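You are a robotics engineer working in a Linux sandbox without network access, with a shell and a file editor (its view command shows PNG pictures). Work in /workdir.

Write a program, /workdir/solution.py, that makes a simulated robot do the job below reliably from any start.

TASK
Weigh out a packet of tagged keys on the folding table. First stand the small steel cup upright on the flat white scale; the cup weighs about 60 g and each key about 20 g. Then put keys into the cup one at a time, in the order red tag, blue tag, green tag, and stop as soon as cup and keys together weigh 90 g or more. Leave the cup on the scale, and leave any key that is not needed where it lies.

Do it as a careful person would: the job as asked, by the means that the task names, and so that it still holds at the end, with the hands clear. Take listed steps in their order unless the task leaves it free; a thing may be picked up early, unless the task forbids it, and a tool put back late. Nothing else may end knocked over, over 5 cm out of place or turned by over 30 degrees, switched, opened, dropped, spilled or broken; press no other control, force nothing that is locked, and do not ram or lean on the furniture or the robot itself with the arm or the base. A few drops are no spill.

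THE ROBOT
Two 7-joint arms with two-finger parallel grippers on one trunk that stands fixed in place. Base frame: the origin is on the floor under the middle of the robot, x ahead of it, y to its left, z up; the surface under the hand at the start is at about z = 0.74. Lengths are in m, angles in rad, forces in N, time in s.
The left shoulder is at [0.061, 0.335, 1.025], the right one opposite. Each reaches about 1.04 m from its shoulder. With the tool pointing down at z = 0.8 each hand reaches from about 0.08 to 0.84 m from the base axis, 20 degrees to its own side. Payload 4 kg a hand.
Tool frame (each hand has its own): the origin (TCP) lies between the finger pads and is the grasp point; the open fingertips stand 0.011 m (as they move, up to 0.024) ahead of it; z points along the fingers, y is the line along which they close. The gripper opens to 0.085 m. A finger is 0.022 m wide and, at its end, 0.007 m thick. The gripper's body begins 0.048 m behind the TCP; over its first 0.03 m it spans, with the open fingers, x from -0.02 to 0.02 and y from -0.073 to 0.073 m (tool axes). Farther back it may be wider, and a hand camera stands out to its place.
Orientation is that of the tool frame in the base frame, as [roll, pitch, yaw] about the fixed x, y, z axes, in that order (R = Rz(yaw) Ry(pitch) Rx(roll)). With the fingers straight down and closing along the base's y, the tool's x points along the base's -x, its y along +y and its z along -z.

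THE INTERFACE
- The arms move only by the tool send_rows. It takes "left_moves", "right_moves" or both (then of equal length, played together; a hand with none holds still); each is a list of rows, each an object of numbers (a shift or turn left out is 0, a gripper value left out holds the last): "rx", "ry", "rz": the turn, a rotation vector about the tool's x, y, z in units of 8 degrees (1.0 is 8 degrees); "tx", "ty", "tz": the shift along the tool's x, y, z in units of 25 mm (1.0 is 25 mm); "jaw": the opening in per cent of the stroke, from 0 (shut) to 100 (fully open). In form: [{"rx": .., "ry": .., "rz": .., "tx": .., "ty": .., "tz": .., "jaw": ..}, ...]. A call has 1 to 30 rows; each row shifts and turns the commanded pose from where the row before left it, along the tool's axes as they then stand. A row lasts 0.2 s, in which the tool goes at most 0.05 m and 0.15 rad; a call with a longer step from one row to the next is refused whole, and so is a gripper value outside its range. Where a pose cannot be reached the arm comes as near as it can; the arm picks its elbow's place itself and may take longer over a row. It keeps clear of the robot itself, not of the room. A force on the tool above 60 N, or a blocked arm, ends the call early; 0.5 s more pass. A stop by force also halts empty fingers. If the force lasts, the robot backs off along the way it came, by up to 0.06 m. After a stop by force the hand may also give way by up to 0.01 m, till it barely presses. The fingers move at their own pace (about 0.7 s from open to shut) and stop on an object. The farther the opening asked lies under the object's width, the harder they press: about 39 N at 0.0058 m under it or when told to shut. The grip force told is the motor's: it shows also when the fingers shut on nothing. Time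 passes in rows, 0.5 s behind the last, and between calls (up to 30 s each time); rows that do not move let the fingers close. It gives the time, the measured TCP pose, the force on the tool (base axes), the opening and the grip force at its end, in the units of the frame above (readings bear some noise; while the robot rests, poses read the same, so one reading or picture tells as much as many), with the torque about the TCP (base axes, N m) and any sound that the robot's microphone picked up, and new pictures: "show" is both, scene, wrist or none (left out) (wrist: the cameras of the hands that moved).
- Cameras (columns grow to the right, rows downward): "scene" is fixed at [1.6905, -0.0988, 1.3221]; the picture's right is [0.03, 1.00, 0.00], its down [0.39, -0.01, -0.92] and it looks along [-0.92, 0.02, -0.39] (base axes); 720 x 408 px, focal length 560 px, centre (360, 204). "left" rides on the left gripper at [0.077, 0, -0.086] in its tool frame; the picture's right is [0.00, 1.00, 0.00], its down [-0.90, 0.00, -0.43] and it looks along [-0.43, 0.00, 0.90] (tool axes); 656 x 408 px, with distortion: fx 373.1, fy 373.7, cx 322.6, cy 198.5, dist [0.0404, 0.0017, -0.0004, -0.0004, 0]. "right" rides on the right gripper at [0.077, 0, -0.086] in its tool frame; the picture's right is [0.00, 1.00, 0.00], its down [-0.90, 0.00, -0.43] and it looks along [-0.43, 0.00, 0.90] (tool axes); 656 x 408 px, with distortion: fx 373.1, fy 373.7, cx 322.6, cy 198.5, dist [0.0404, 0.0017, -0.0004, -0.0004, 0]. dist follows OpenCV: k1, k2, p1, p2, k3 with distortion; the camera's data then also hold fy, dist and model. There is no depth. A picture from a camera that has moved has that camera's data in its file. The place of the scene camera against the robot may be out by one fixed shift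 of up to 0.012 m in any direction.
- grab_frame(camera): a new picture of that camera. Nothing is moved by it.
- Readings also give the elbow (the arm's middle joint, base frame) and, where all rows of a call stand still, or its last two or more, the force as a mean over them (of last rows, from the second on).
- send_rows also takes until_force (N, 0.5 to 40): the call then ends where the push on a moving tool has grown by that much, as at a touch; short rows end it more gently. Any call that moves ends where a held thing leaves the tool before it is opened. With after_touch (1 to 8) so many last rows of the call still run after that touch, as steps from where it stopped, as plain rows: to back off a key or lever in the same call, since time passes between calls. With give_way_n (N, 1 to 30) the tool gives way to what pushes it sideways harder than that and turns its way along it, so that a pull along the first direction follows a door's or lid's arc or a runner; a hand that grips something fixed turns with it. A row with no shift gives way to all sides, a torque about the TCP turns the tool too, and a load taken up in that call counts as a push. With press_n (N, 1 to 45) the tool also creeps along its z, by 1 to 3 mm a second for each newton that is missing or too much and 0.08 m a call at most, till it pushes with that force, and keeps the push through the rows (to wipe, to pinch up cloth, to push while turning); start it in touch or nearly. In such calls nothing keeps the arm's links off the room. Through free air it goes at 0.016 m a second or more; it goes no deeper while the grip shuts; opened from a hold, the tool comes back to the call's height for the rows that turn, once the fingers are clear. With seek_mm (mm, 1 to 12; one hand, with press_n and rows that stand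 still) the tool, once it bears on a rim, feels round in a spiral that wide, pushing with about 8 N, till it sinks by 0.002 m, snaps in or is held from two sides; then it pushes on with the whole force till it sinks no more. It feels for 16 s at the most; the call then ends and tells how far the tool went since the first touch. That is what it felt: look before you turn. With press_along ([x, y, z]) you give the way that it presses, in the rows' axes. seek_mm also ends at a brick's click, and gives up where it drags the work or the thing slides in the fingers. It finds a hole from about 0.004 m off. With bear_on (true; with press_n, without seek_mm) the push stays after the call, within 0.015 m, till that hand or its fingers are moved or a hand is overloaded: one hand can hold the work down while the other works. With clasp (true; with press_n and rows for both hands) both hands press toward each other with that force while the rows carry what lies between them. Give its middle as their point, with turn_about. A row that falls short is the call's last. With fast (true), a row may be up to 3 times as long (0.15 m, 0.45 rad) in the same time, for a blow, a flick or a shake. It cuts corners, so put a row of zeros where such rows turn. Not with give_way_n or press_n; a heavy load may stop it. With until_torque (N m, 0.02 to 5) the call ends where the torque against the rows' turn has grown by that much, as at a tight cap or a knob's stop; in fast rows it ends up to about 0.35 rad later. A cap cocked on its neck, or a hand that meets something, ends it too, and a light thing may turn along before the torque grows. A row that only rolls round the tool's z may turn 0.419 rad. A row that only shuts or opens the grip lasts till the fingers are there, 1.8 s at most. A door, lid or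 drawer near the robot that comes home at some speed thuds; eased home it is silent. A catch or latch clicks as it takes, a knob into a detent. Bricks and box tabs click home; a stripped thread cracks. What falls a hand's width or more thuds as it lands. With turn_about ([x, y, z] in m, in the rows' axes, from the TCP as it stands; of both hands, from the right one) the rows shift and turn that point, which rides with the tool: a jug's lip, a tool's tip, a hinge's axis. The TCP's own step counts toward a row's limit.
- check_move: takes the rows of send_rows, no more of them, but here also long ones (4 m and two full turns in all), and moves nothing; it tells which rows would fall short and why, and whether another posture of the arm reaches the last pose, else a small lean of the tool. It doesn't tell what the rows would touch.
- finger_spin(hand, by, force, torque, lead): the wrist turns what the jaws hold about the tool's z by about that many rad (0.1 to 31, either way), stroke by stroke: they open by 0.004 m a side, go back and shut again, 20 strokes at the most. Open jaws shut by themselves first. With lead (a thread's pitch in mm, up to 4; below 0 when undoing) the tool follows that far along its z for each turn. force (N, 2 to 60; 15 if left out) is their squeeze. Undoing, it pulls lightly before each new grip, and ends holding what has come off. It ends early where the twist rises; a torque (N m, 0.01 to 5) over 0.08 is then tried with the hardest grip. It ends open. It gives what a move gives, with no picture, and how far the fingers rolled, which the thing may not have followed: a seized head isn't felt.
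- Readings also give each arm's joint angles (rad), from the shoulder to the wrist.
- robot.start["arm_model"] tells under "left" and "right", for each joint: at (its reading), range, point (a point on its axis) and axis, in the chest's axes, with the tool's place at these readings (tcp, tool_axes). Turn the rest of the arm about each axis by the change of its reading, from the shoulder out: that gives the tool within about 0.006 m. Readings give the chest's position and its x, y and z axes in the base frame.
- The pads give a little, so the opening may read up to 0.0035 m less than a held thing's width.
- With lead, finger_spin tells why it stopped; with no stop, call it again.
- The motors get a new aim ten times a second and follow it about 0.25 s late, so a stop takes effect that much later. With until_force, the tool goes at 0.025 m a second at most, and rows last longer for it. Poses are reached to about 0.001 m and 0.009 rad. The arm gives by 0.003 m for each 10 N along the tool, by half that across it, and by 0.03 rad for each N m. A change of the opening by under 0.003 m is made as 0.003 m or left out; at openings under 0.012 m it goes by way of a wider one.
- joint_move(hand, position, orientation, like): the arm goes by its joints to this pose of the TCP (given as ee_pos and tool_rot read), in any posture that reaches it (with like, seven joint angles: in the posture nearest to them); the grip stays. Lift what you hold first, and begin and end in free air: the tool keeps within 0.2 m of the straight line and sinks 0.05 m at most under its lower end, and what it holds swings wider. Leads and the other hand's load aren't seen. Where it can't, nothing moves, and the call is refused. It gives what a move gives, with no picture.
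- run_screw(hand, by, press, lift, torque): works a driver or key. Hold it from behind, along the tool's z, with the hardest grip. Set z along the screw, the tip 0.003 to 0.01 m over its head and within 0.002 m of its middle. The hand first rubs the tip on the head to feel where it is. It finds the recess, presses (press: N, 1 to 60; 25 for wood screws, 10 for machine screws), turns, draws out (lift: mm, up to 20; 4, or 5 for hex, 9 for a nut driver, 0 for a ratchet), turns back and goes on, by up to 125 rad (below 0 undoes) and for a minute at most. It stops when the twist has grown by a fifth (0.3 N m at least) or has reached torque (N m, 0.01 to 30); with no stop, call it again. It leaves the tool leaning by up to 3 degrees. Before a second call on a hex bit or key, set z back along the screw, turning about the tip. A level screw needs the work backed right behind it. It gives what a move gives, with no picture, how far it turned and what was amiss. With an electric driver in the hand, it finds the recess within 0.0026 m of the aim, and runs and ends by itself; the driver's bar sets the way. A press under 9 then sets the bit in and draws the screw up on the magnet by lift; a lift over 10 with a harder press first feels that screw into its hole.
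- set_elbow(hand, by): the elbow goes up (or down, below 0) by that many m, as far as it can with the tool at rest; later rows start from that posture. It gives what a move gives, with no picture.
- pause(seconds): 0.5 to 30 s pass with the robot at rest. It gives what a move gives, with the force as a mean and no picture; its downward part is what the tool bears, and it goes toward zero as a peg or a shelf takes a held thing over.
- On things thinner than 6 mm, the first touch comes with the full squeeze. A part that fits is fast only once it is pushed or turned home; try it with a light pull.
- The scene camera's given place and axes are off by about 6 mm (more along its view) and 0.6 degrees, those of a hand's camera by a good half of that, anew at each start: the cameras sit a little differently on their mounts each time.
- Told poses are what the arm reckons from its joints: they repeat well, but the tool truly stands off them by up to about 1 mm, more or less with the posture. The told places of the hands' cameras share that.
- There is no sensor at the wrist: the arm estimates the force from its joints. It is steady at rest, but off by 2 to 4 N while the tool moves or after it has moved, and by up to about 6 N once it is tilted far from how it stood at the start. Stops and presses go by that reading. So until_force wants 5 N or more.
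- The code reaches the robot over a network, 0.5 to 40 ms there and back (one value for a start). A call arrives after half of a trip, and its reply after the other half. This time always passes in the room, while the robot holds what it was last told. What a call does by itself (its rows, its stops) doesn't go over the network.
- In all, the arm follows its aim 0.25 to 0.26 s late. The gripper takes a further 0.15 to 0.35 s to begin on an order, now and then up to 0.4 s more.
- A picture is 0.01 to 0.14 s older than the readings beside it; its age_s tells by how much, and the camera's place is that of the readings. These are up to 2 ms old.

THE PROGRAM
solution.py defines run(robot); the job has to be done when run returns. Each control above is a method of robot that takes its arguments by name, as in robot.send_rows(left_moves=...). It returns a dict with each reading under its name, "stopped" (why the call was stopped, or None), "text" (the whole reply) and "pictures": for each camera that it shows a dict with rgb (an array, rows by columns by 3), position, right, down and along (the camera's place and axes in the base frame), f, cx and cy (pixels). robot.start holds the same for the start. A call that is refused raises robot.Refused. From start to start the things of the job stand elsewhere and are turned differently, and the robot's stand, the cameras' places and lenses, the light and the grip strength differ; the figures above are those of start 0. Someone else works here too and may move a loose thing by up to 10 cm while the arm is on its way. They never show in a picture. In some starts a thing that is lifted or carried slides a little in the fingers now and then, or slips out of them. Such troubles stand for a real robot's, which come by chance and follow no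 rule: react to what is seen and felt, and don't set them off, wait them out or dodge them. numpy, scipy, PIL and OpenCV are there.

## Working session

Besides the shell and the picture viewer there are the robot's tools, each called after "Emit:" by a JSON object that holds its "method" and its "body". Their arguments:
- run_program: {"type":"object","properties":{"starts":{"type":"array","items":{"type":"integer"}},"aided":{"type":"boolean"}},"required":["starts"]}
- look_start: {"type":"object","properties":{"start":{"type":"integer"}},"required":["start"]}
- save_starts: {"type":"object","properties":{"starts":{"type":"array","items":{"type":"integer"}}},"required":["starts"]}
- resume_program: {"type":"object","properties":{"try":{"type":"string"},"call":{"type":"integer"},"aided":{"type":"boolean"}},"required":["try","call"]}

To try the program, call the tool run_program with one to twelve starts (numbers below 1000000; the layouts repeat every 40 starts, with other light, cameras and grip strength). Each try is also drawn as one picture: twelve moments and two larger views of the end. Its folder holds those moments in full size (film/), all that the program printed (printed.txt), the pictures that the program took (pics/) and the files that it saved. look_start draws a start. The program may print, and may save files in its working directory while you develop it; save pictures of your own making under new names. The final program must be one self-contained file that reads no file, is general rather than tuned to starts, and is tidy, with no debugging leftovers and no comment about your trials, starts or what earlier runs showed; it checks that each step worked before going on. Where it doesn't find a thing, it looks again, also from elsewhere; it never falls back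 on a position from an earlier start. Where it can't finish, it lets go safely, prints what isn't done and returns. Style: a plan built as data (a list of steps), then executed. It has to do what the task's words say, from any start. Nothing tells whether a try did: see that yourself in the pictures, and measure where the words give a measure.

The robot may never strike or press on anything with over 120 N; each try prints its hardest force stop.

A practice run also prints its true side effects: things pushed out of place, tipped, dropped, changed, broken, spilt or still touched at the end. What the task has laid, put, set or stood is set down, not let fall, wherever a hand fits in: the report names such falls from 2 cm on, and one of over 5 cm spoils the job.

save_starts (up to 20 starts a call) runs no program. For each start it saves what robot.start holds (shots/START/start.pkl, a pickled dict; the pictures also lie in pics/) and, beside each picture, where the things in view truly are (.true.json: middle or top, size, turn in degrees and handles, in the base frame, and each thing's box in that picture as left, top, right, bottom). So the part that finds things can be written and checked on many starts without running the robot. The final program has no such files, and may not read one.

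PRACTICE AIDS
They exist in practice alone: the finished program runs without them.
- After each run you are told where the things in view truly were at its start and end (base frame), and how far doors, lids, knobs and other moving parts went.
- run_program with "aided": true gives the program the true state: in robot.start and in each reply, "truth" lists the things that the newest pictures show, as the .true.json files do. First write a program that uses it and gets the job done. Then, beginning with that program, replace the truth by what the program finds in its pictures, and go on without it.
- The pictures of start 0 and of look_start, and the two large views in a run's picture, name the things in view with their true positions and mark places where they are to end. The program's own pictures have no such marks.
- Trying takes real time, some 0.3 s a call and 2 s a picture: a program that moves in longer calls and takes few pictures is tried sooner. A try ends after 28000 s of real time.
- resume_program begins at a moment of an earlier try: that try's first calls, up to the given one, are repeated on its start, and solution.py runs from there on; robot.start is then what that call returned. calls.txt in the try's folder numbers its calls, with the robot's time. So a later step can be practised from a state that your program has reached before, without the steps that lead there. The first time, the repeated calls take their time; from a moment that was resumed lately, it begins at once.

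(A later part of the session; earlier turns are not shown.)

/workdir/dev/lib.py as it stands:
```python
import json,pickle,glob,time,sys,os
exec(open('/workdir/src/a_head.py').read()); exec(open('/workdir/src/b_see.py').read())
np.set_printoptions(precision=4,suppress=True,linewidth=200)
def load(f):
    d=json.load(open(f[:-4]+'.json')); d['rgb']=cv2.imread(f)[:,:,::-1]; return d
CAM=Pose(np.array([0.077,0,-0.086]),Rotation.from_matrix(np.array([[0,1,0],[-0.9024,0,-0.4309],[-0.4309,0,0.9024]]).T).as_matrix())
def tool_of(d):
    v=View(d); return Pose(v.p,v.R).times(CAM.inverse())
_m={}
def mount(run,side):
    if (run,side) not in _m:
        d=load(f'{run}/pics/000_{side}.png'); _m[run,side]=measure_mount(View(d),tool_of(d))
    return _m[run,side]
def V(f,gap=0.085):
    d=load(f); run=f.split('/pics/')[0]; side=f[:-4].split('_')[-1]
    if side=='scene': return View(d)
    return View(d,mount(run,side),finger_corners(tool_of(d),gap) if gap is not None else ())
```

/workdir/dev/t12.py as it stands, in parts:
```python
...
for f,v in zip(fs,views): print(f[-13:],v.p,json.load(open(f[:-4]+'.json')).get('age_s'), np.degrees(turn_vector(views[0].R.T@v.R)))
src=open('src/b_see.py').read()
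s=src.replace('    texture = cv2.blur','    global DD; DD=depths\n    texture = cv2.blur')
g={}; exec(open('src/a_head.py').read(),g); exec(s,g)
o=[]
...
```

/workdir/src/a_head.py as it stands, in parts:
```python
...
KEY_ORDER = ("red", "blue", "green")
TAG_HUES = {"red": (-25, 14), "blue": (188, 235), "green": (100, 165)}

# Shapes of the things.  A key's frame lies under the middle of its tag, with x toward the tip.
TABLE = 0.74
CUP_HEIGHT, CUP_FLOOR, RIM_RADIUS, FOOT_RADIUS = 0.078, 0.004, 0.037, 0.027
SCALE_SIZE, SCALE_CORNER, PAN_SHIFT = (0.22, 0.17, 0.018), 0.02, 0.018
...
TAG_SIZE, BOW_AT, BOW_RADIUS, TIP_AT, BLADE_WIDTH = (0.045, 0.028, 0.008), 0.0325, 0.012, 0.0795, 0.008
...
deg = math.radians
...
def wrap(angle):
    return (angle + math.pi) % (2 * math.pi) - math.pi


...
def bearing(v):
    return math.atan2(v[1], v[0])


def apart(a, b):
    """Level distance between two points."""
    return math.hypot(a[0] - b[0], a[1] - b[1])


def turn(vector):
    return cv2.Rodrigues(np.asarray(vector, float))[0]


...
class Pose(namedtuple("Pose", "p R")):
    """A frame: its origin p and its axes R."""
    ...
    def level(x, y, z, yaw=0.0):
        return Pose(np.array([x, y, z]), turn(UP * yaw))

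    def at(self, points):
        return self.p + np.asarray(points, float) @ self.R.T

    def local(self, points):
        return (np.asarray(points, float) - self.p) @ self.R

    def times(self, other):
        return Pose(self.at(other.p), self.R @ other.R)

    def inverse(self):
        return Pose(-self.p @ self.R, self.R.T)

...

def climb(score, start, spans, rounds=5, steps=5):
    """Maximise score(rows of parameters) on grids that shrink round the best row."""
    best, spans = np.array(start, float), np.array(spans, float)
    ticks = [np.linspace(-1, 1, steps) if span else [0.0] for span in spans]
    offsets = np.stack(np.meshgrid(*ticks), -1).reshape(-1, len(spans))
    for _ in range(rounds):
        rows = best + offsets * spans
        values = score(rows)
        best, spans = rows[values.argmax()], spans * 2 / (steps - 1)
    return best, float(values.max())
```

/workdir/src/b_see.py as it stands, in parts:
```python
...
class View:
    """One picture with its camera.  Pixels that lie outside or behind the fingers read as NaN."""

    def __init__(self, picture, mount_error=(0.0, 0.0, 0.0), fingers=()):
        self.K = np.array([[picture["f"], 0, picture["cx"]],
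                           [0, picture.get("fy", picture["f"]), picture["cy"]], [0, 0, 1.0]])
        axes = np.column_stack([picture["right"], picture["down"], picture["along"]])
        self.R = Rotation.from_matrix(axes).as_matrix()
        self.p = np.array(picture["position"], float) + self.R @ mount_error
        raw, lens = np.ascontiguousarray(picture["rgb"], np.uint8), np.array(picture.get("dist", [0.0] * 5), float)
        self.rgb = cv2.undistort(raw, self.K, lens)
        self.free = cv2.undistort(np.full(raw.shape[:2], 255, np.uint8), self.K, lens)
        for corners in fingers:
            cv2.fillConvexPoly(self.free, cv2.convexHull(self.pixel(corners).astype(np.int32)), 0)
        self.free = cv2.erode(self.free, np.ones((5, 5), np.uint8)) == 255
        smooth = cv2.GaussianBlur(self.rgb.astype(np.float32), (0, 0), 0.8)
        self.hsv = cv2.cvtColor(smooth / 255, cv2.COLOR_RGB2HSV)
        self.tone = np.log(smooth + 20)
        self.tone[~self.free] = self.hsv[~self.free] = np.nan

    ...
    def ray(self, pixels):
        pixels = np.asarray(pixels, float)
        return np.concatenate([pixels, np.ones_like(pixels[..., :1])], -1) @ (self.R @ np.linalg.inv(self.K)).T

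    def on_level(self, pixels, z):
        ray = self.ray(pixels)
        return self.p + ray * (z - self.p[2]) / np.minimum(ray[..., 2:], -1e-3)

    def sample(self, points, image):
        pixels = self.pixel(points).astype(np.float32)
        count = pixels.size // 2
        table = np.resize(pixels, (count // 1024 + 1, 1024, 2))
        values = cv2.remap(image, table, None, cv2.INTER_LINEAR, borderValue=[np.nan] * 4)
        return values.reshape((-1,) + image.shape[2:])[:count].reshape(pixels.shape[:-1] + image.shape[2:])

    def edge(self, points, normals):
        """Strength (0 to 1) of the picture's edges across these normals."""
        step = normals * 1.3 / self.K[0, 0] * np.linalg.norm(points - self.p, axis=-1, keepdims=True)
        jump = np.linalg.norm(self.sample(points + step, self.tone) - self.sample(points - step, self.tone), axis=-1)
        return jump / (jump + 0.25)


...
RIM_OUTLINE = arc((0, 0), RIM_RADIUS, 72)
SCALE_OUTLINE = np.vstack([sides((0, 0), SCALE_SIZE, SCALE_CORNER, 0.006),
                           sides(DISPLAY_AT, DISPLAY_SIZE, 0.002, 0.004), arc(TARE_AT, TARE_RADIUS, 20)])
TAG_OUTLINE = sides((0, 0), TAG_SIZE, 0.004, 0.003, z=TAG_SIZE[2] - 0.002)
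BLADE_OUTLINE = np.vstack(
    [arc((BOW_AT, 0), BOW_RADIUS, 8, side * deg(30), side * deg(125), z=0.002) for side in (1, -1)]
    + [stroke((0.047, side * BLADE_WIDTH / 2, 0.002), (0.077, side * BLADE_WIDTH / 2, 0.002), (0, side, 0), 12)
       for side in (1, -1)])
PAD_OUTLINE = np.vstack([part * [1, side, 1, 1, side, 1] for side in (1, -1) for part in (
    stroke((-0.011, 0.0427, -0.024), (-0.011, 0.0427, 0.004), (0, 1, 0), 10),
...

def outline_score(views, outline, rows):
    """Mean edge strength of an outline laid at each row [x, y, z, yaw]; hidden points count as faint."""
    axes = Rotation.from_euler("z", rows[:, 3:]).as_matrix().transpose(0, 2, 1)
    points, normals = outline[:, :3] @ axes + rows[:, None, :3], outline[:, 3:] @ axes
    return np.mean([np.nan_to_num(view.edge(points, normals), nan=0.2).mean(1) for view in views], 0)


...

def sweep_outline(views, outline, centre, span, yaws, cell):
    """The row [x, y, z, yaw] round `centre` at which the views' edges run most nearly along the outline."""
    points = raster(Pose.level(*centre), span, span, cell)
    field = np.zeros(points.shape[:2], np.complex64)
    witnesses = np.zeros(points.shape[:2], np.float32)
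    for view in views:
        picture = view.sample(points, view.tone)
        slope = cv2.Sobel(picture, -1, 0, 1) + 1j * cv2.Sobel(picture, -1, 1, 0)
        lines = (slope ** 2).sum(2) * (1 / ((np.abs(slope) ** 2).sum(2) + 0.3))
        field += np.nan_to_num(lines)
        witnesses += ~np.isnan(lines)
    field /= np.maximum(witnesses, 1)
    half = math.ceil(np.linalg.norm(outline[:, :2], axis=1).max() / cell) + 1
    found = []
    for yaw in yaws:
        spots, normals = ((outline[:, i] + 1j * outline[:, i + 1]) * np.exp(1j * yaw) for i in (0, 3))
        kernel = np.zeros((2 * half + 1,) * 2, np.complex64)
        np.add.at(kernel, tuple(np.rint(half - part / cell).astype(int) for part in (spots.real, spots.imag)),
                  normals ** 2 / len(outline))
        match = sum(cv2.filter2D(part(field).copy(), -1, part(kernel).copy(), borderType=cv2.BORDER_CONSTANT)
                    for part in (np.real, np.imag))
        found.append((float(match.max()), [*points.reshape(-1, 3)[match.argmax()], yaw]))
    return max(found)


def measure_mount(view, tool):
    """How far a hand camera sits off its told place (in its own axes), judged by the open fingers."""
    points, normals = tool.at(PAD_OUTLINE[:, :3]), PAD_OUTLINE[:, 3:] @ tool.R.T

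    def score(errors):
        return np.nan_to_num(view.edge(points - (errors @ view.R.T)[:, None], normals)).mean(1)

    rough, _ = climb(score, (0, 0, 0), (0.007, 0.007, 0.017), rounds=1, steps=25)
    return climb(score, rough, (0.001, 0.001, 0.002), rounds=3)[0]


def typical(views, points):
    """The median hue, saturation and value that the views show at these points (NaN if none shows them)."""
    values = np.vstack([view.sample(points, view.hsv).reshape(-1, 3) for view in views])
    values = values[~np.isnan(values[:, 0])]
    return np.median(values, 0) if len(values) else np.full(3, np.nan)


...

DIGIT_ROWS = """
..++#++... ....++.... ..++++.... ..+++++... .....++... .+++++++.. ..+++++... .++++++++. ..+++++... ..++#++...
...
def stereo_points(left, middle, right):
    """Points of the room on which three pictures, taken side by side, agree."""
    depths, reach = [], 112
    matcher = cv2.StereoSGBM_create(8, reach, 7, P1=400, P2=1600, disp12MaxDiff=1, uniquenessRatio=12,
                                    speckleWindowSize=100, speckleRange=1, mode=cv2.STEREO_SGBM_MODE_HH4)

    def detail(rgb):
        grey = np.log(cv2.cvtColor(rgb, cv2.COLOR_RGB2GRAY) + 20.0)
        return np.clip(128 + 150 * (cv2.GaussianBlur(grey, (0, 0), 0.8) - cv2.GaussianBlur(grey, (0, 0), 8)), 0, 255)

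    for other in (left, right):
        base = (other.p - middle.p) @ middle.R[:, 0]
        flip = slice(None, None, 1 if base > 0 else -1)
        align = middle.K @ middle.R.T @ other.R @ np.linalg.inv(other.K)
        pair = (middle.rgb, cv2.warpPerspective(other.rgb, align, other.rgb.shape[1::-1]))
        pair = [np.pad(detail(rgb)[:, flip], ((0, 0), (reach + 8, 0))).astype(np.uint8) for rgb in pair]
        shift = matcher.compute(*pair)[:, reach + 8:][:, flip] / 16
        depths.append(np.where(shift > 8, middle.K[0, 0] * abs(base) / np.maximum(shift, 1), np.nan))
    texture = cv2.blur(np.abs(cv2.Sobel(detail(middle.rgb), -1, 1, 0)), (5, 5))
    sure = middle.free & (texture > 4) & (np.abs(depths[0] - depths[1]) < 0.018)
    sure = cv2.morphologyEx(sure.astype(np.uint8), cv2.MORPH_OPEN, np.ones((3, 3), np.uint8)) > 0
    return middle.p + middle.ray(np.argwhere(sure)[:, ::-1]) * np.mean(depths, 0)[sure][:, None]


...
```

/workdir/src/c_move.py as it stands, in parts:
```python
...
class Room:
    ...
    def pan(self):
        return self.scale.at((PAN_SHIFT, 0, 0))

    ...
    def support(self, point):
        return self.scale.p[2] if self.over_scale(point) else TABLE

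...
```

View /workdir/view/b.png

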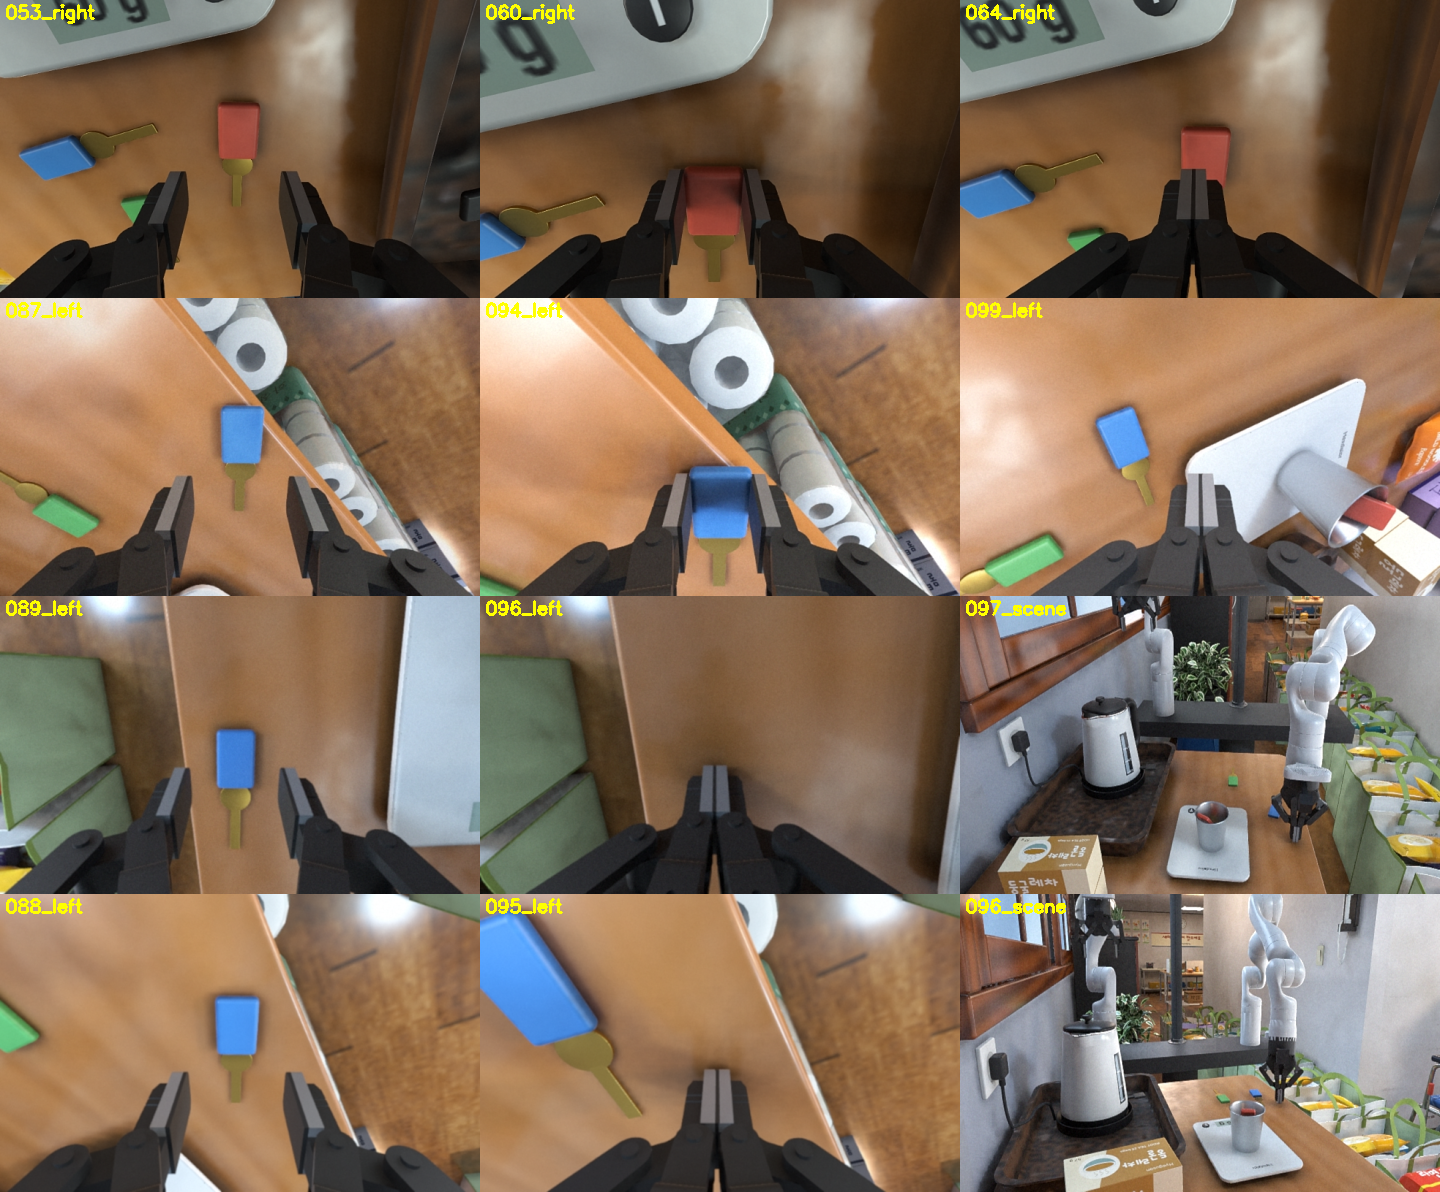

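View /workdir/view/a.png

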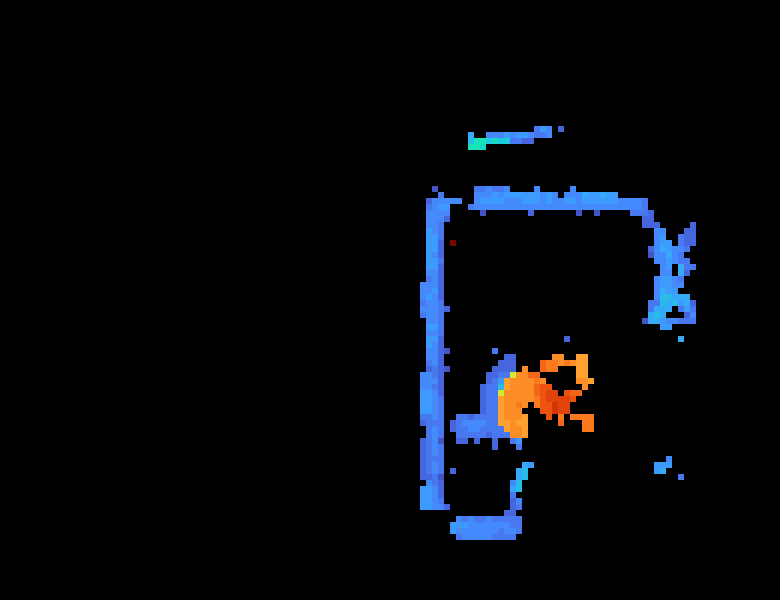

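```bash
cd /workdir && cat > dev/held.py <<'EOF'
import sys,glob,cv2,numpy as np,os
# per key: pictures after grip, at entry, at release, inspect
rows=[]
for run in sys.argv[1:]:
    fs=sorted(glob.glob(run+'/pics/*.png')); row=[]
    for i,f in enumerate(fs):
        if f.endswith('scene.png') and i>3 and i+1<len(fs):
            for g in (fs[i-3],fs[i-2],fs[i-1]):
                im=cv2.imread(g)[200:408,240:410]; cv2.putText(im,run.split('start')[1]+':'+os.path.basename(g)[:3],(2,14),0,0.45,(0,255,255),1); row.append(im)
            row.append(cv2.imread(fs[i+1])[0:208,230:430])
    if len(row)==4: row+= [np.zeros_like(x) for x in row]
    if row: rows.append(np.hstack(row))
cv2.imwrite('view/b.png',np.vstack(rows))
EOF
python3 dev/held.py runs/007_start{3,5,6,7,9,10,11}
```

```text
(no output)
```

View /workdir/view/b.png

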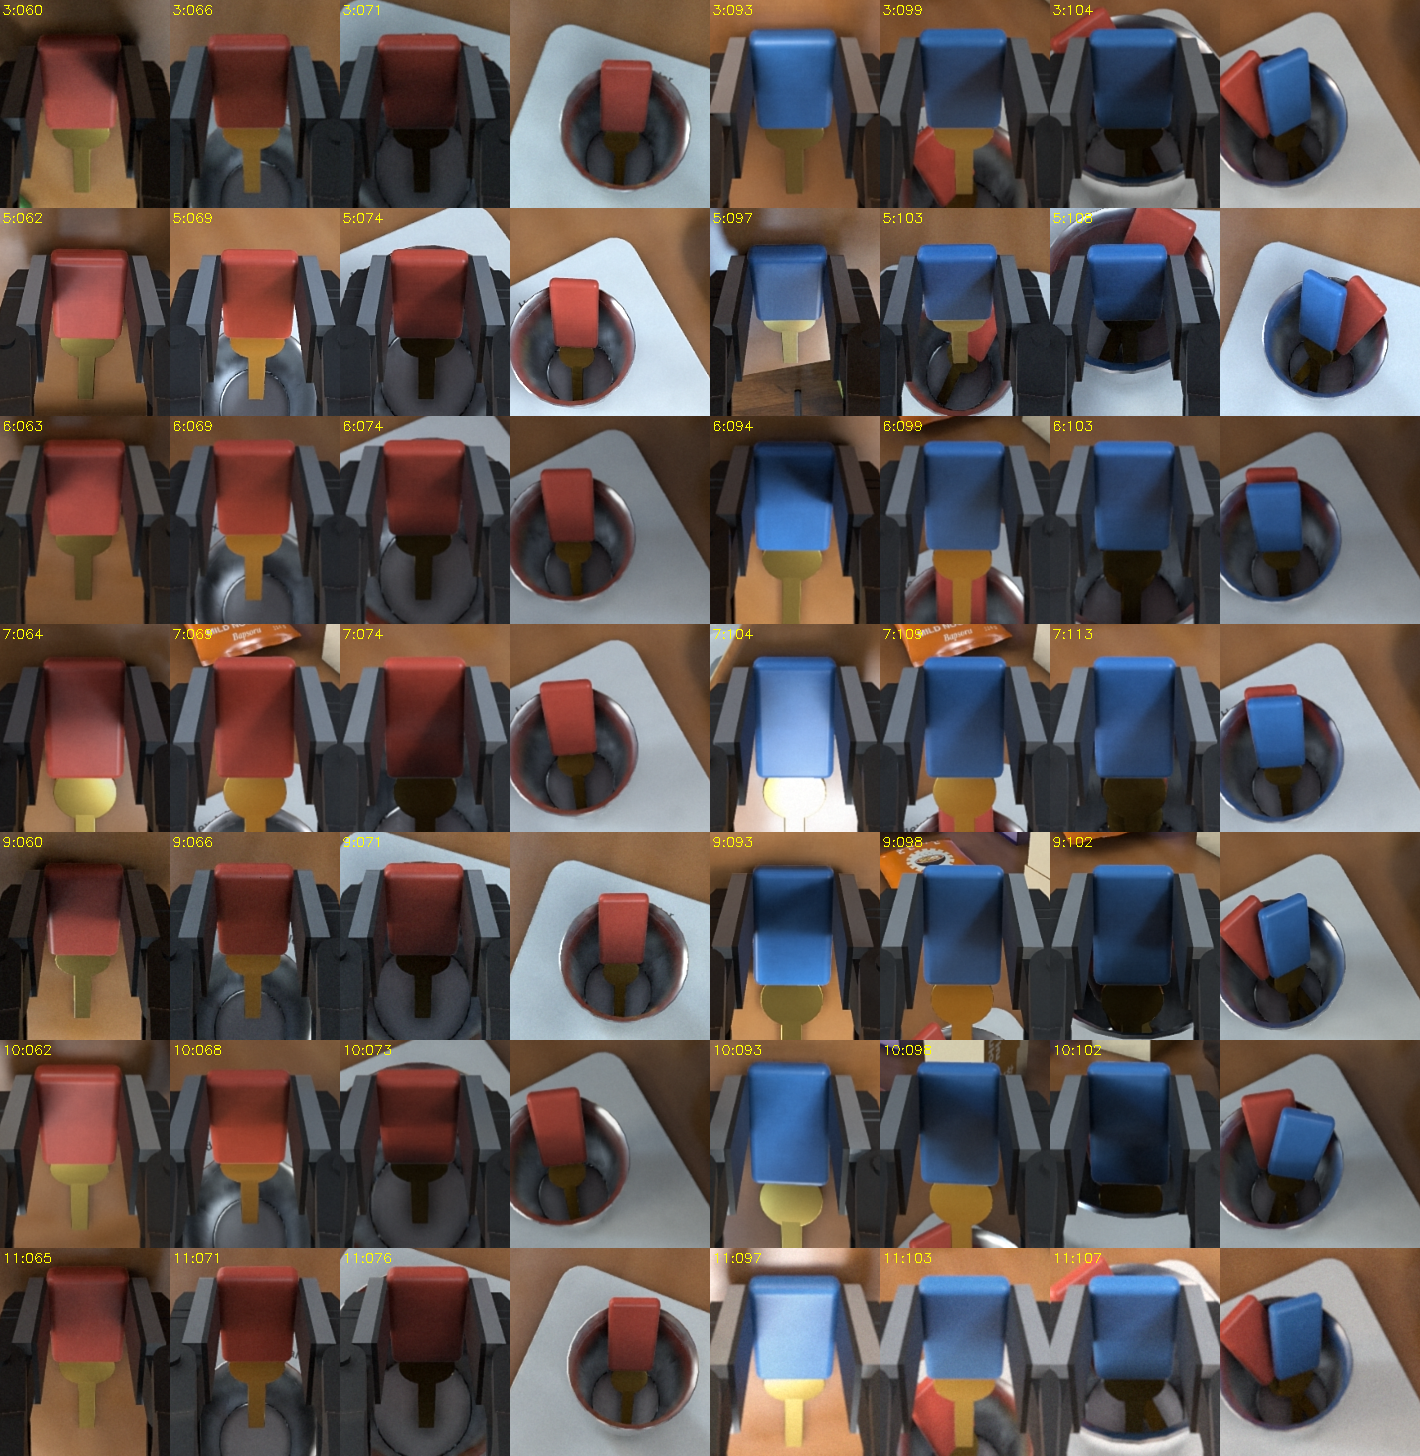

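```bash
cd /workdir && cp -r src src_v1 && python3 - <<'EOF'
p='src/b_see.py'; s=open(p).read()

s=s.replace('''    """One picture with its camera.  Pixels that lie outside or behind the fingers read as NaN."""

    def __init__(self, picture, mount_error=(0.0, 0.0, 0.0), fingers=()):''','''    """One picture with its camera.  Pixels that lie outside it or behind one of the hulls read as NaN."""

    def __init__(self, picture, mount_error=(0.0, 0.0, 0.0), hulls=()):''').replace("for corners in fingers:","for corners in hulls:")

a=s.index('def outline_score'); b=s.index('def sweep_outline')
s=s[:a]+'''def outline_score(views, outline, frame, nudges=np.zeros((1, 6))):
    """Mean edge strength of an outline in the frame, for each nudge [shift, turn]; hidden points count as faint."""
    axes = (frame.R @ Rotation.from_rotvec(nudges[:, 3:]).as_matrix()).transpose(0, 2, 1)
    points, normals = outline[:, :3] @ axes + frame.at(nudges[:, None, :3]), outline[:, 3:] @ axes
    return np.mean([np.nan_to_num(view.edge(points, normals), nan=0.2).mean(1) for view in views], 0)


def fit_outline(views, outline, frame, shift, spin=(0, 0, 0), steps=7, stiffness=0.0):
    """The frame, moved by at most `shift` and `spin` (degrees), in which the outline fits best."""
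    spans = np.array([*shift, *np.radians(spin)])

    def score(nudges):
        return outline_score(views, outline, frame, nudges) - stiffness * np.abs(nudges / (spans + 1e-9)).sum(1)

    nudge = climb(score, spans, steps)
    return frame.times(Pose(nudge[:3], turn(nudge[3:])))


'''+s[b:]
s=s.replace('''    """The row [x, y, z, yaw] round `centre` at which the views' edges run most nearly along the outline."""''','''    """(match, frame) for the level frame round `centre` in which the views' edges run most nearly along the outline."""''')
s=s.replace('''        found.append((float(match.max()), [*points.reshape(-1, 3)[match.argmax()], yaw]))
    return max(found)
''','''        found.append((float(match.max()), Pose.level(*points.reshape(-1, 3)[match.argmax()], yaw)))
    return best(found)
''')
s=s.replace('''    rough, _ = climb(score, (0, 0, 0), (0.007, 0.007, 0.017), rounds=1, steps=25)
    return climb(score, rough, (0.001, 0.001, 0.002), rounds=3)[0]
''','''    return climb(score, (0.007, 0.007, 0.017), 25)
''')
a=s.index('def typical'); b=s.index('DIGIT_ROWS = ')
s=s[:a]+'''def share(views, points, test):
    """The part of the visible points whose hue, saturation and value pass the test."""
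    colours = np.vstack([view.sample(points, view.hsv, cv2.INTER_NEAREST).reshape(-1, 3) for view in views])
    return test(*colours.T).sum() / max(np.isfinite(colours[:, 0]).sum(), 1)


def white(hue, saturation, value):
    return (saturation < 0.3) & (value > 0.3)


def steel(hue, saturation, value):
    return saturation < 0.42


def brass(hue, saturation, value):
    return (hue > 36) & (hue < 75)


def tinted(colour):
    low, high, least = TAG_TINTS[colour]
    return lambda hue, saturation, value: ((hue - low) % 360 < high - low) & (saturation > least) & (value > 0.18)


def find_scale(views, around, span):
    """The frame in the middle of the scale's top (x points away from the display), or None."""
    match, scale = sweep_outline(views, SCALE_OUTLINE, (*around[:2], TABLE + SCALE_SIZE[2]), span,
                                 np.arange(0, 2 * math.pi, deg(3)), 0.003)
    scale = fit_outline(views, SCALE_OUTLINE, scale, (0.005, 0.005, 0), (0, 0, 3))
    return scale if match > 0.45 and share(views, scale.at(SCALE_OUTLINE[:, :3] * 0.85), white) > 0.5 else None


def find_cup(views, around, span, floors, slack=0.0):
    """The frame of the cup standing on one of the floors, or within `slack` of its height, or None."""
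    match, cup = best(sweep_outline(views, RIM_OUTLINE, (*around[:2], z + CUP_HEIGHT), span, [0.0], 0.002)
                      for z in floors)
    cup = fit_outline(views, RIM_OUTLINE, cup, (0.004, 0.004, slack))
    return cup if match > 0.5 and share(views, cup.at(RIM_OUTLINE[:, :3] * 0.85), steel) > 0.2 else None


def tag_patches(view, colour):
    """The pixels of each patch that has this tag's colour, largest patch first."""
    mask = tinted(colour)(*np.moveaxis(view.hsv, -1, 0)).astype(np.uint8)
    _, labels, stats, _ = cv2.connectedComponentsWithStats(cv2.morphologyEx(mask, cv2.MORPH_OPEN, np.ones((3, 3))))
    order = 1 + np.argsort(-stats[1:, cv2.CC_STAT_AREA])
    return [np.argwhere(labels == label)[:, ::-1] for label in order[:12] if stats[label, cv2.CC_STAT_AREA] > 40]


def shows_tag(view, key, colour):
    return share([view], key.at(TAG_OUTLINE[:, :3] * 0.75), tinted(colour)) > 0.7


def key_likeness(view, key, colour):
    """How well the picture shows a key with this tag in this frame; 0 if it does not."""
    tag, blade = (outline_score([view], part, key)[0] for part in (TAG_OUTLINE, BLADE_OUTLINE))
    metal = share([view], key.at([(x, 0, 0.002) for x in np.linspace(0.028, 0.075, 16)]), brass)
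    spill = share([view], key.at(TAG_OUTLINE[:, :3] + 0.007 * TAG_OUTLINE[:, 3:]), tinted(colour))
    return (tag + blade + 0.3 * metal) * (tag > 0.3 and metal > 0.25 and spill < 0.3 and shows_tag(view, key, colour))


def find_key(views, colour, support):
    """The frame of the lying key with this tag, or None.  support(point) is the height of what it lies on."""
    found = [(0.0, None)]
    for view in views:
        for pixels in tag_patches(view, colour):
            floor = support(view.on_level(pixels.mean(0), TABLE + SCALE_SIZE[2]))
            spots = view.on_level(pixels, floor + TAG_SIZE[2] - 0.002)[:, :2]
            centre, size, angle = cv2.minAreaRect(spots.astype(np.float32))
            if 0.02 < min(size) < 0.04 and 0.03 < max(size) < 0.058:
                for quarter in range(4):
                    key = Pose.level(*centre, floor, deg(angle + 90 * quarter))
                    key = fit_outline([view], KEY_OUTLINE, key, (0.003, 0.003, 0), (0, 0, 7))
                    found.append((key_likeness(view, key, colour), key))
    return best(found)[1]


def tag_in_cup(view, cup, colour):
    """The direction in which this tag leans in the cup, or None if it is not seen there."""
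    for pixels in tag_patches(view, colour):
        spots = cup.local(view.on_level(pixels, cup.p[2] - 0.003))
        inside = np.linalg.norm(spots, axis=1) < 0.8 * RIM_RADIUS
        if inside.sum() * (np.linalg.norm(cup.p - view.p) / view.K[0, 0]) ** 2 > 0.012 ** 2:
            return cup.yaw + bearing(spots.mean(0))
    return None


'''+s[b:]
s=s.replace('''    def sample(self, points, image):''','''    def sample(self, points, image, blend=cv2.INTER_LINEAR):''').replace("cv2.remap(image, table, None, cv2.INTER_LINEAR,","cv2.remap(image, table, None, blend,")
s=s.replace('''PAD_OUTLINE = ''','''KEY_OUTLINE = np.vstack([TAG_OUTLINE, BLADE_OUTLINE])
PAD_OUTLINE = ''')
s=s.replace('''    """Points of the room on which three pictures, taken side by side, agree."""''','''    """Rows [x, y, z, area] for the bits of surface on which three pictures, taken side by side, agree."""''')
s=s.replace('''    return middle.p + middle.ray(np.argwhere(sure)[:, ::-1]) * np.mean(depths, 0)[sure][:, None]''','''    depth = np.mean(depths, 0)[sure][:, None]
    return np.hstack([middle.p + middle.ray(np.argwhere(sure)[:, ::-1]) * depth, (depth / middle.K[0, 0]) ** 2])''')
open(p,'w').write(s)

p='src/a_head.py'; s=open(p).read()
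s=s.replace('''TAG_HUES = {"red": (-25, 14), "blue": (188, 235), "green": (100, 165)}''','''TAG_TINTS = {"red": (-25, 14, 0.25), "blue": (188, 235, 0.36), "green": (100, 165, 0.25)}  # hues, least saturation''')
s=s.replace('''# Shapes of the things.  A key's frame lies under the middle of its tag, with x toward the tip.''','''# Shapes of the things.  The cup's frame lies in the middle of its rim, with z out of the mouth;
# a key's frame lies under the middle of its tag, with x toward the tip.''')
a=s.index('def climb')
s=s[:a]+'''def best(options):
    """The option with the highest first entry, or None if there is none."""
    return max(options, key=lambda option: option[0], default=None)


def climb(score, spans, steps):
    """The parameters within +-spans that maximise score(rows of parameters), found on shrinking grids."""
    top, spans = np.zeros(len(spans)), np.array(spans, float)
    for count in (steps, 7, 5, 5):
        ticks = [np.linspace(-span, span, count if span else 1) for span in spans]
        rows = top + np.stack(np.meshgrid(*ticks), -1).reshape(-1, len(spans))
        top, spans = rows[score(rows).argmax()], spans * 2.5 / (count - 1)
    return top


'''
open(p,'w').write(s)
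EOF
cat > dev/truth.py <<'EOF'
def truth_keys(n):
    """tag-centre frames of red, blue, green at the start of layout n"""
    out={}
    for f in glob.glob(f'/workdir/shots/{n%40}/pics/*.true.json')+glob.glob(f'/workdir/shots/{n%40}/*.true.json'):
        d=json.load(open(f)); d=d if isinstance(d,list) else d.get('things',d)
        for t in d: out.setdefault(t['name'],[]).append(t)
    return out
EOF
cat dev/t8.py; ls shots/0 shots/0/pics; head -c 900 shots/0/pics/*scene.true.json
```

```text
exec(open('dev/lib.py').read())
E=[];M=[]
for s in range(40):
  for c in('left','right'):
    f=f'shots/{s}/pics/000_{c}.png'; v=V(f); M.append(mount(f'shots/{s}',c))
    T=[t for cc in ('left','right','scene') for t in json.load(open(f'shots/{s}/pics/000_{cc}.true.json'))['things']]
    tr=[Pose.level(*t['centre'][:2],TABLE,deg(t['yaw']-90)) for t in T if 'key' in t['name']]
    out=[]
    for col in KEY_ORDER:
        k=find_key(v,col,lambda p:TABLE)
        if k is None: out.append(col[0]+'-'); continue
        t=min(tr,key=lambda t:apart(t.at([-0.0285,0,0]),k.p)); e=np.r_[(k.p-t.at([-0.0285,0,0]))[:2]*1000,math.degrees(wrap(k.yaw-t.yaw))]
        if np.abs(e).max()>9: out.append(f'{col} BAD {e}')
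        else: E.append(e)
    if c=='left' or any('BAD' in o for o in out): print(s,c,out,end='; ')
print(); print(len(E),np.mean(E,0),np.std(E,0),np.abs(E).max(0)); print(np.mean(M,0),np.std(M,0),np.abs(M).max(0))
fs=sorted(glob.glob('runs/004_start0/pics/*_right.png'))[1:]
vs=[V(f) for f in fs]; t=time.time()
s=find_scale(vs,(0.7,-0.1),0.9); print(s.p,s.yaw,time.time()-t)
print(find_cup(vs,(0.7,-0.1),0.9,[0.82,0.835]),time.time()-t)
for n in ['007','009','012','014','028','031']:
    v=V(f'runs/003_start2/pics/{n}_right.png'); print(n,find_cup([v],(0.8,-0.2),0.6,[0.82,0.835]),[sweep_outline([v],RIM_OUTLINE,(0.8,-0.2,z),0.6,[0.0],0.002)[0] for z in (0.818,0.826,0.836)]); s=find_scale([v],(0.8,-0.1),0.5); print('   ',s and (s.p,s.yaw))
shots/0:
pics
start.pkl

shots/0/pics:
000_left.json
000_left.png
000_left.true.json
000_right.json
000_right.png
000_right.true.json
000_scene.json
000_scene.png
000_scene.true.json
{"time_s": 0.0, "things": [{"name": "steel cup", "centre": [0.8, -0.25, 0.787], "size": [0.074, 0.072, 0.078], "yaw": -90.0, "tilt": 0, "foot_top_z": [0.748, 0.826], "box": [241, 258, 283, 308]}, {"name": "packing scale pan", "top": [0.838, -0.02, 0.758], "size": [0.146, 0.14], "yaw": -90.0}, {"name": "house key with tag", "centre": [0.644, -0.012, 0.744], "size": [0.028, 0.102, 0.008], "yaw": 14.0, "tilt": 0, "foot_top_z": [0.74, 0.748], "box": [363, 257, 410, 269]}, {"name": "house key with tag", "centre": [0.736, 0.128, 0.744], "size": [0.028, 0.102, 0.008], "yaw": 40.0, "tilt": 0, "foot_top_z": [0.74, 0.748], "box": [441, 273, 480, 297]}, {"name": "white kettle lid", "centre": [0.603, -0.32, 0.963], "handles": [[0.619, -0.326, 0.986]], "moves": "turns", "axis": [-0.34, -0.94, 0.0], "pivot": [0.549, -0.3, 0.963], "now": -0.0, "shut_open": [0.0, 82.0], "box":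 [205, 150, 264, 173]}, {"n
```

```bash
cd /workdir && cat > dev/t14.py <<'EOF'
exec(open('dev/lib.py').read())
def truth(s):
    T=[t for cc in ('left','right','scene') for t in json.load(open(f'shots/{s%40}/pics/000_{cc}.true.json'))['things']]
    return [Pose.level(*t['centre'][:2],TABLE,deg(t['yaw']-90)).times(Pose.level(-0.0285,0,0)) for t in T if 'key' in t['name']], [t for t in T if 'pan' in t['name']][0]['top']
def err(k,tr):
    t=min(tr,key=lambda t:apart(t.p,k.p)); return np.r_[(k.p-t.p)[:2]*1000,math.degrees(wrap(k.yaw-t.yaw))]
E=[];miss=0
for s in range(40):
    tr,_=truth(s); v=V(f'shots/{s}/pics/000_left.png')
    for col in KEY_ORDER:
        k=find_key([v],col,lambda p:TABLE)
        if k is None: miss+=1; continue
        e=err(k,tr)
        if np.abs(e).max()>9: print(s,col,'BAD',e,key_likeness(v,k,col))
        else: E.append(e)
print(len(E),miss,np.mean(E,0),np.std(E,0),np.abs(E).max(0))
for s in range(1,13):
    run=f'runs/007_start{s}'; tr,pan=truth(s); fs=sorted(glob.glob(run+'/pics/*.png'))[3:]
    vs=[V(f) for f in fs[:6]]; t=time.time(); out=[]
    for col in KEY_ORDER:
        k=find_key(vs,col,lambda p:TABLE); out.append(None if k is None else err(k,tr).round(1))
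    print(s,out,round(time.time()-t,1))
    for i,f in enumerate(fs):
        if f.endswith('scene.png') and i+1<len(fs):
            v=V(fs[i+1]); m,c=sweep_outline([v],RIM_OUTLINE,(*pan[:2],0.836),0.25,[0.0],0.002); cup=find_cup([v],pan,0.25,[0.758])
            print('    cup',round(m,2),round(share([v],c.at(RIM_OUTLINE[:,:3]*0.85),steel),2),cup and cup.p,[None if (a:=tag_in_cup(v,c,col)) is None else round(math.degrees(a)) for col in KEY_ORDER], [find_key([v],col,lambda p:0.758) is not None for col in KEY_ORDER])
EOF
python3 dev/t14.py
```

```text
15 green BAD [-95.7676  28.388  -71.084 ] 1.576314377784729
37 green BAD [-83.4722 -71.2815  49.5277] 1.5645159959793091
106 12 [-0.4409 -0.4075 -0.1516] [1.9637 2.0672 0.9779] [5.1458 6.8831 2.6305]
1 [array([ 3.8, -1.5, -0.8]), array([ 2.8,  0.3, -0. ]), array([2.4, 0.5, 0.2])] 0.7
2 [array([-0.2,  0.2, -0.4]), array([ 0.7, -0.2,  1.3]), array([ 0.9, -0.6, -0.7])] 0.6
3 [array([-0. , -2.8,  0.4]), array([-2.2, -3.5, -1.3]), array([-2.1, -2.3, -0.8])] 0.6
    cup 0.84 0.83 [ 0.8372 -0.0718  0.836 ] [35, None, None] [False, False, False]
    cup 0.8 0.5 [ 0.8378 -0.0724  0.836 ] [30, -38, None] [False, False, False]
4 [array([-2.4, -0.4,  1.3]), array([-4.1, -0.9,  0.6]), array([-4.3,  0.1,  1.6])] 0.5
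    cup 0.76 0.78 [ 0.8864 -0.0186  0.836 ] [-9, None, None] [False, False, False]
5 [array([-0.7,  3.3,  1.4]), array([-2.3,  3.3,  0.4]), array([-1.5,  3.3, -0.1])] 0.7
    cup 0.74 0.78 [ 0.8389 -0.0672  0.836 ] [-25, None, None] [False, False, False]
    cup 0.82 0.43 [ 0.8396 -0.0651  0.836 ] [-36, 59, None] [False, False, False]
6 [array([2.5, 0.2, 0.8]), array([ 2.6,  4. , -0.4]), array([ 2.1,  0.6, -1.5])] 0.7
    cup 0.77 0.72 [ 0.8411 -0.0684  0.836 ] [1, None, None] [False, False, False]
    cup 0.84 0.72 [ 0.8401 -0.068   0.836 ] [None, -29, None] [False, False, False]
7 [array([-3.2,  2.6,  1.2]), array([-2.9,  2.2,  1.1]), array([-2.4,  2.5, -0.9])] 0.7
    cup 0.73 0.79 [ 0.8884 -0.0695  0.836 ] [-8, None, None] [False, False, False]
    cup 0.86 0.74 [ 0.8878 -0.0687  0.836 ] [None, -25, None] [False, False, False]
8 [array([3.7, 4.3, 0.1]), array([5. , 7. , 0.3]), array([3.2, 3.3, 0.4])] 0.7
    cup 0.77 0.81 [ 0.8407 -0.068   0.836 ] [-12, None, None] [False, False, False]
9 [array([ 0.6,  1.8, -0.1]), array([-0. ,  0.4,  0.4]), array([ 1. , -0.8,  0.5])] 0.7
    cup 0.85 0.81 [ 0.8402 -0.0696  0.836 ] [38, None, None] [False, True, False]
    cup 0.78 0.54 [ 0.8393 -0.0699  0.836 ] [25, -37, None] [False, False, False]
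10 [array([-4.3,  0.7,  1.1]), array([-1.9,  0.3,  0.2]), array([-4.5,  1.2,  0.4])] 0.6
    cup 0.74 0.74 [ 0.8388 -0.0695  0.836 ] [3, None, None] [False, False, False]
    cup 0.74 0.62 [ 0.839  -0.0704  0.836 ] [-3, -79, None] [False, False, False]
11 [array([-0.7,  0.1,  0.2]), array([ 1.8, -1.2,  0.1]), array([ 0.8, -0.4,  1.5])] 0.5
    cup 0.83 0.71 [ 0.8402 -0.0204  0.836 ] [30, None, None] [False, False, False]
    cup 0.78 0.51 [ 0.8401 -0.0211  0.836 ] [35, -44, None] [False, False, False]
12 [array([ 0.2,  0.8, -0.3]), array([ 0.2, -1. ,  0.1]), array([1. , 0. , 0.8])] 0.6
    cup 0.75 0.82 [ 0.8884 -0.0736  0.836 ] [-8, None, None] [False, False, False]
```

```bash
cd /workdir && python3 - <<'EOF'
p='src/b_see.py'; s=open(p).read()
s=s.replace('''def tag_patches(view, colour):
    """The pixels of each patch that has this tag's colour, largest patch first."""
    mask = tinted(colour)(*np.moveaxis(view.hsv, -1, 0)).astype(np.uint8)
    _, labels, stats, _ = cv2.connectedComponentsWithStats(cv2.morphologyEx(mask, cv2.MORPH_OPEN, np.ones((3, 3))))
    order = 1 + np.argsort(-stats[1:, cv2.CC_STAT_AREA])
    return [np.argwhere(labels == label)[:, ::-1] for label in order[:12] if stats[label, cv2.CC_STAT_AREA] > 40]
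''','''def tag_patches(view, colour, width):
    """The pixels of each patch of this tag's colour that is at least `width` pixels wide, largest patch first."""
    mask = tinted(colour)(*np.moveaxis(view.hsv, -1, 0)).astype(np.uint8)
    mask = cv2.morphologyEx(mask, cv2.MORPH_OPEN, cv2.getStructuringElement(cv2.MORPH_ELLIPSE, (width, width)))
    _, labels, stats, _ = cv2.connectedComponentsWithStats(mask)
    return [np.argwhere(labels == label)[:, ::-1] for label in 1 + np.argsort(-stats[1:, cv2.CC_STAT_AREA])[:12]]
''')
s=s.replace('''        for pixels in tag_patches(view, colour):
            floor''','''        for pixels in tag_patches(view, colour, 5):
            floor''')
s=s.replace('''    for pixels in tag_patches(view, colour):
        spots = cup.local(view.on_level(pixels, cup.p[2] - 0.003))
        inside = np.linalg.norm(spots, axis=1) < 0.8 * RIM_RADIUS
        if inside.sum() * (np.linalg.norm(cup.p - view.p) / view.K[0, 0]) ** 2 > 0.012 ** 2:
            return''','''    for pixels in tag_patches(view, colour, 17):
        spots = cup.local(view.on_level(pixels, cup.p[2]))
        if np.mean(np.linalg.norm(spots, axis=1) < RIM_RADIUS) > 0.4:
            return''')
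open(p,'w').write(s)
EOF
python3 dev/t14.py | grep -v array; cat > dev/t15.py <<'EOF'
exec(open('dev/lib.py').read())
rng=np.random.default_rng(0)
for s in (3,5,6,7,9,10,11):
    run=f'runs/007_start{s}'; fs=sorted(glob.glob(run+'/pics/*.png'))[3:]; n=0
    for i,f in enumerate(fs):
        if f.endswith('scene.png') and i+1<len(fs):
            col=KEY_ORDER[n]; n+=1
            key=find_key([V(fs[i-4],0.044)],col,lambda p:TABLE); tool=tool_of(load(fs[i-3])); hold=key.inverse().times(tool)
            hold=Pose(hold.p*[1,0,1],hold.R)
            v=V(fs[i-2],0.028); k=tool_of(load(fs[i-2])).times(hold.inverse()); out=[]
            for j in range(5):
                pert=Pose(rng.uniform(-1,1,3)*[0.008,0,0.003],turn([0,rng.uniform(-1,1)*deg(14),0])) if j else Pose(np.zeros(3),np.eye(3))
                t=time.time(); g=fit_outline([v],KEY_OUTLINE,k.times(pert),(0.012,0,0.005),(0,20,0),21,0.01); t=time.time()-t
                out.append((k.local(g.at((TIP_AT,0,0)))-(TIP_AT,0,0))[[0,2]].round(4)*1000)
            print(s,col,*out,shows_tag(v,k,col),round(key_likeness(v,k,col),2),round(t,2))
EOF
python3 dev/t15.py
```

```text
15 green BAD [-95.7676  28.388  -71.084 ] 1.576314377784729
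37 green BAD [-83.4735 -71.2814  49.5277] 1.5645323276519776
106 12 [-0.4553 -0.4074 -0.1634] [1.9747 2.0647 0.9792] [5.1458 6.8831 2.6305]
    cup 0.84 0.83 [ 0.8372 -0.0718  0.836 ] [20, None, None] [False, False, False]
    cup 0.8 0.5 [ 0.8378 -0.0724  0.836 ] [24, -40, None] [False, False, False]
    cup 0.76 0.78 [ 0.8864 -0.0186  0.836 ] [-23, None, None] [False, False, False]
    cup 0.74 0.78 [ 0.8389 -0.0672  0.836 ] [-31, None, None] [False, False, False]
    cup 0.82 0.43 [ 0.8396 -0.0651  0.836 ] [-36, 30, None] [False, False, False]
    cup 0.77 0.72 [ 0.8411 -0.0684  0.836 ] [-22, None, None] [False, False, False]
    cup 0.84 0.72 [ 0.8401 -0.068   0.836 ] [None, -30, None] [False, False, False]
    cup 0.73 0.79 [ 0.8884 -0.0695  0.836 ] [-18, None, None] [False, False, False]
    cup 0.86 0.74 [ 0.8878 -0.0687  0.836 ] [None, -26, None] [False, False, False]
    cup 0.77 0.81 [ 0.8407 -0.068   0.836 ] [-35, None, None] [False, False, False]
    cup 0.85 0.81 [ 0.8402 -0.0696  0.836 ] [23, None, None] [False, True, False]
    cup 0.78 0.54 [ 0.8393 -0.0699  0.836 ] [24, -38, None] [False, False, False]
    cup 0.74 0.74 [ 0.8388 -0.0695  0.836 ] [-19, None, None] [False, False, False]
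    cup 0.74 0.62 [ 0.839  -0.0704  0.836 ] [-12, -83, None] [False, False, False]
    cup 0.83 0.71 [ 0.8402 -0.0204  0.836 ] [27, None, None] [False, False, False]
    cup 0.78 0.51 [ 0.8401 -0.0211  0.836 ] [29, -46, None] [False, False, False]
    cup 0.75 0.82 [ 0.8884 -0.0736  0.836 ] [-23, None, None] [False, False, False]
3 red [ 4.8 -4.8] [ 6.4 -5.1] [ 7.  -5.3] [ 3.9 -4.5] [ 6.5 -5.1] True 0.0 0.11
3 blue [ 4.8 -4.6] [ 7.8 -5.3] [ 2.8 -3.8] [ 4.9 -4.4] [ 4.8 -4.5] True 0.0 0.11
5 red [ 0.1 -3.2] [-5.4  4.9] [-7.5  4.8] [ 0.5 -3.5] [ 0.2 -3.3] True 0.0 0.1
5 blue [ 1.6 -2.3] [-1.4 -1.8] [ 5.2 -3.5] [ 3.  -2.8] [ 3.3 -2.9] True 0.0 0.1
6 red [ 3.5 -4.1] [ 8.4 -6. ] [ 3.7 -4.1] [ 3.6 -3.7] [ 3.4 -3.7] True 0.0 0.1
6 blue [ 5.8 -5.3] [ 6.5 -5.5] [ 2.6 -4.3] [ 2.8 -4.8] [ 3.  -4.6] True 0.0 0.1
7 red [-0.6  3.6] [-1.3  3.4] [-0.9  3.8] [-0.7  3.6] [-1.2  3.6] True 0.0 0.1
7 blue [-1.2  1.9] [-1.8  2.1] [-1.7  2.1] [-2.5  2. ] [-2.9  0.8] True 0.0 0.12
9 red [ 5.6 -5.1] [ 5.9 -5.3] [ 7.5 -5.2] [ 5.7 -5.2] [ 5.7 -5.3] True 0.0 0.11
9 blue [ 2.9 -6.9] [ 3.7 -7.2] [ 5.9 -7.6] [ 3.4 -7. ] [ 2.8 -7.1] True 0.0 0.13
10 red [ 5.5 -7. ] [ 5.7 -7. ] [ 5.6 -6.9] [ 5.5 -6.8] [ 3.7 -6.6] True 0.0 0.1
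10 blue [-2.6  3.7] [-5.7  2.5] [0.3 4.4] [-4.4  2.1] [0.7 4.3] True 0.88 0.1
11 red [ 4.5 -3.9] [-0.8 -2.4] [-0.8 -3.1] [ 0.2 -3. ] [-0.2 -2.7] True 0.0 0.1Traceback (most recent call last):
  File "/workdir/dev/t15.py", line 8, in <module>
    key=find_key([V(fs[i-4],0.044)],col,lambda p:TABLE); tool=tool_of(load(fs[i-3])); hold=key.inverse().times(tool)
                                                                                           ^^^^^^^^^^^
AttributeError: 'NoneType' object has no attribute 'inverse'
```

```bash
cd /workdir && cat > dev/t16.py <<'EOF'
exec(open('dev/lib.py').read())
fs=sorted(glob.glob('runs/007_start11/pics/*.png'))[3:]
i=[i for i,f in enumerate(fs) if f.endswith('scene.png')][1]; print(fs[i-4])
v=V(fs[i-4],0.044); k=Pose.level(0.5971,0.1697,0.74,-1.9258)
print([outline_score([v],p,k) for p in (TAG_OUTLINE,BLADE_OUTLINE)], share([v],k.at(TAG_OUTLINE[:,:3]*0.75),tinted('blue')), v.sample(k.at([(x,0,0.007) for x in np.linspace(-0.02,0.07,14)]),v.hsv).round(2).tolist())
m=tinted('blue')(*np.moveaxis(v.hsv,-1,0))
cv2.imwrite('view/a.png',np.hstack([v.rgb[:,:,::-1],np.dstack([m*255]*3).astype(np.uint8)]))
EOF
python3 dev/t16.py
```

```text
runs/007_start11/pics/091_left.png
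[array([0.6043], dtype=float32), array([0.5267], dtype=float32)] 0.5 [[211.97000122070312, 0.5699999928474426, 0.8500000238418579], [211.69000244140625, 0.3499999940395355, 0.9399999976158142], [210.86000061035156, 0.33000001311302185, 0.9399999976158142], [210.52000427246094, 0.3199999928474426, 0.9599999785423279], [210.77999877929688, 0.3199999928474426, 0.949999988079071], [210.36000061035156, 0.3100000023841858, 0.949999988079071], [213.44000244140625, 0.28999999165534973, 0.8999999761581421], [34.7599983215332, 0.05000000074505806, 1.0], [53.880001068115234, 0.17000000178813934, 1.0], [46.34000015258789, 0.10000000149011612, 1.0], [51.06999969482422, 0.14000000059604645, 0.9900000095367432], [53.81999969482422, 0.18000000715255737, 0.9900000095367432], [56.04999923706055, 0.23999999463558197, 0.9900000095367432], [56.650001525878906, 0.30000001192092896, 0.9900000095367432]]
```

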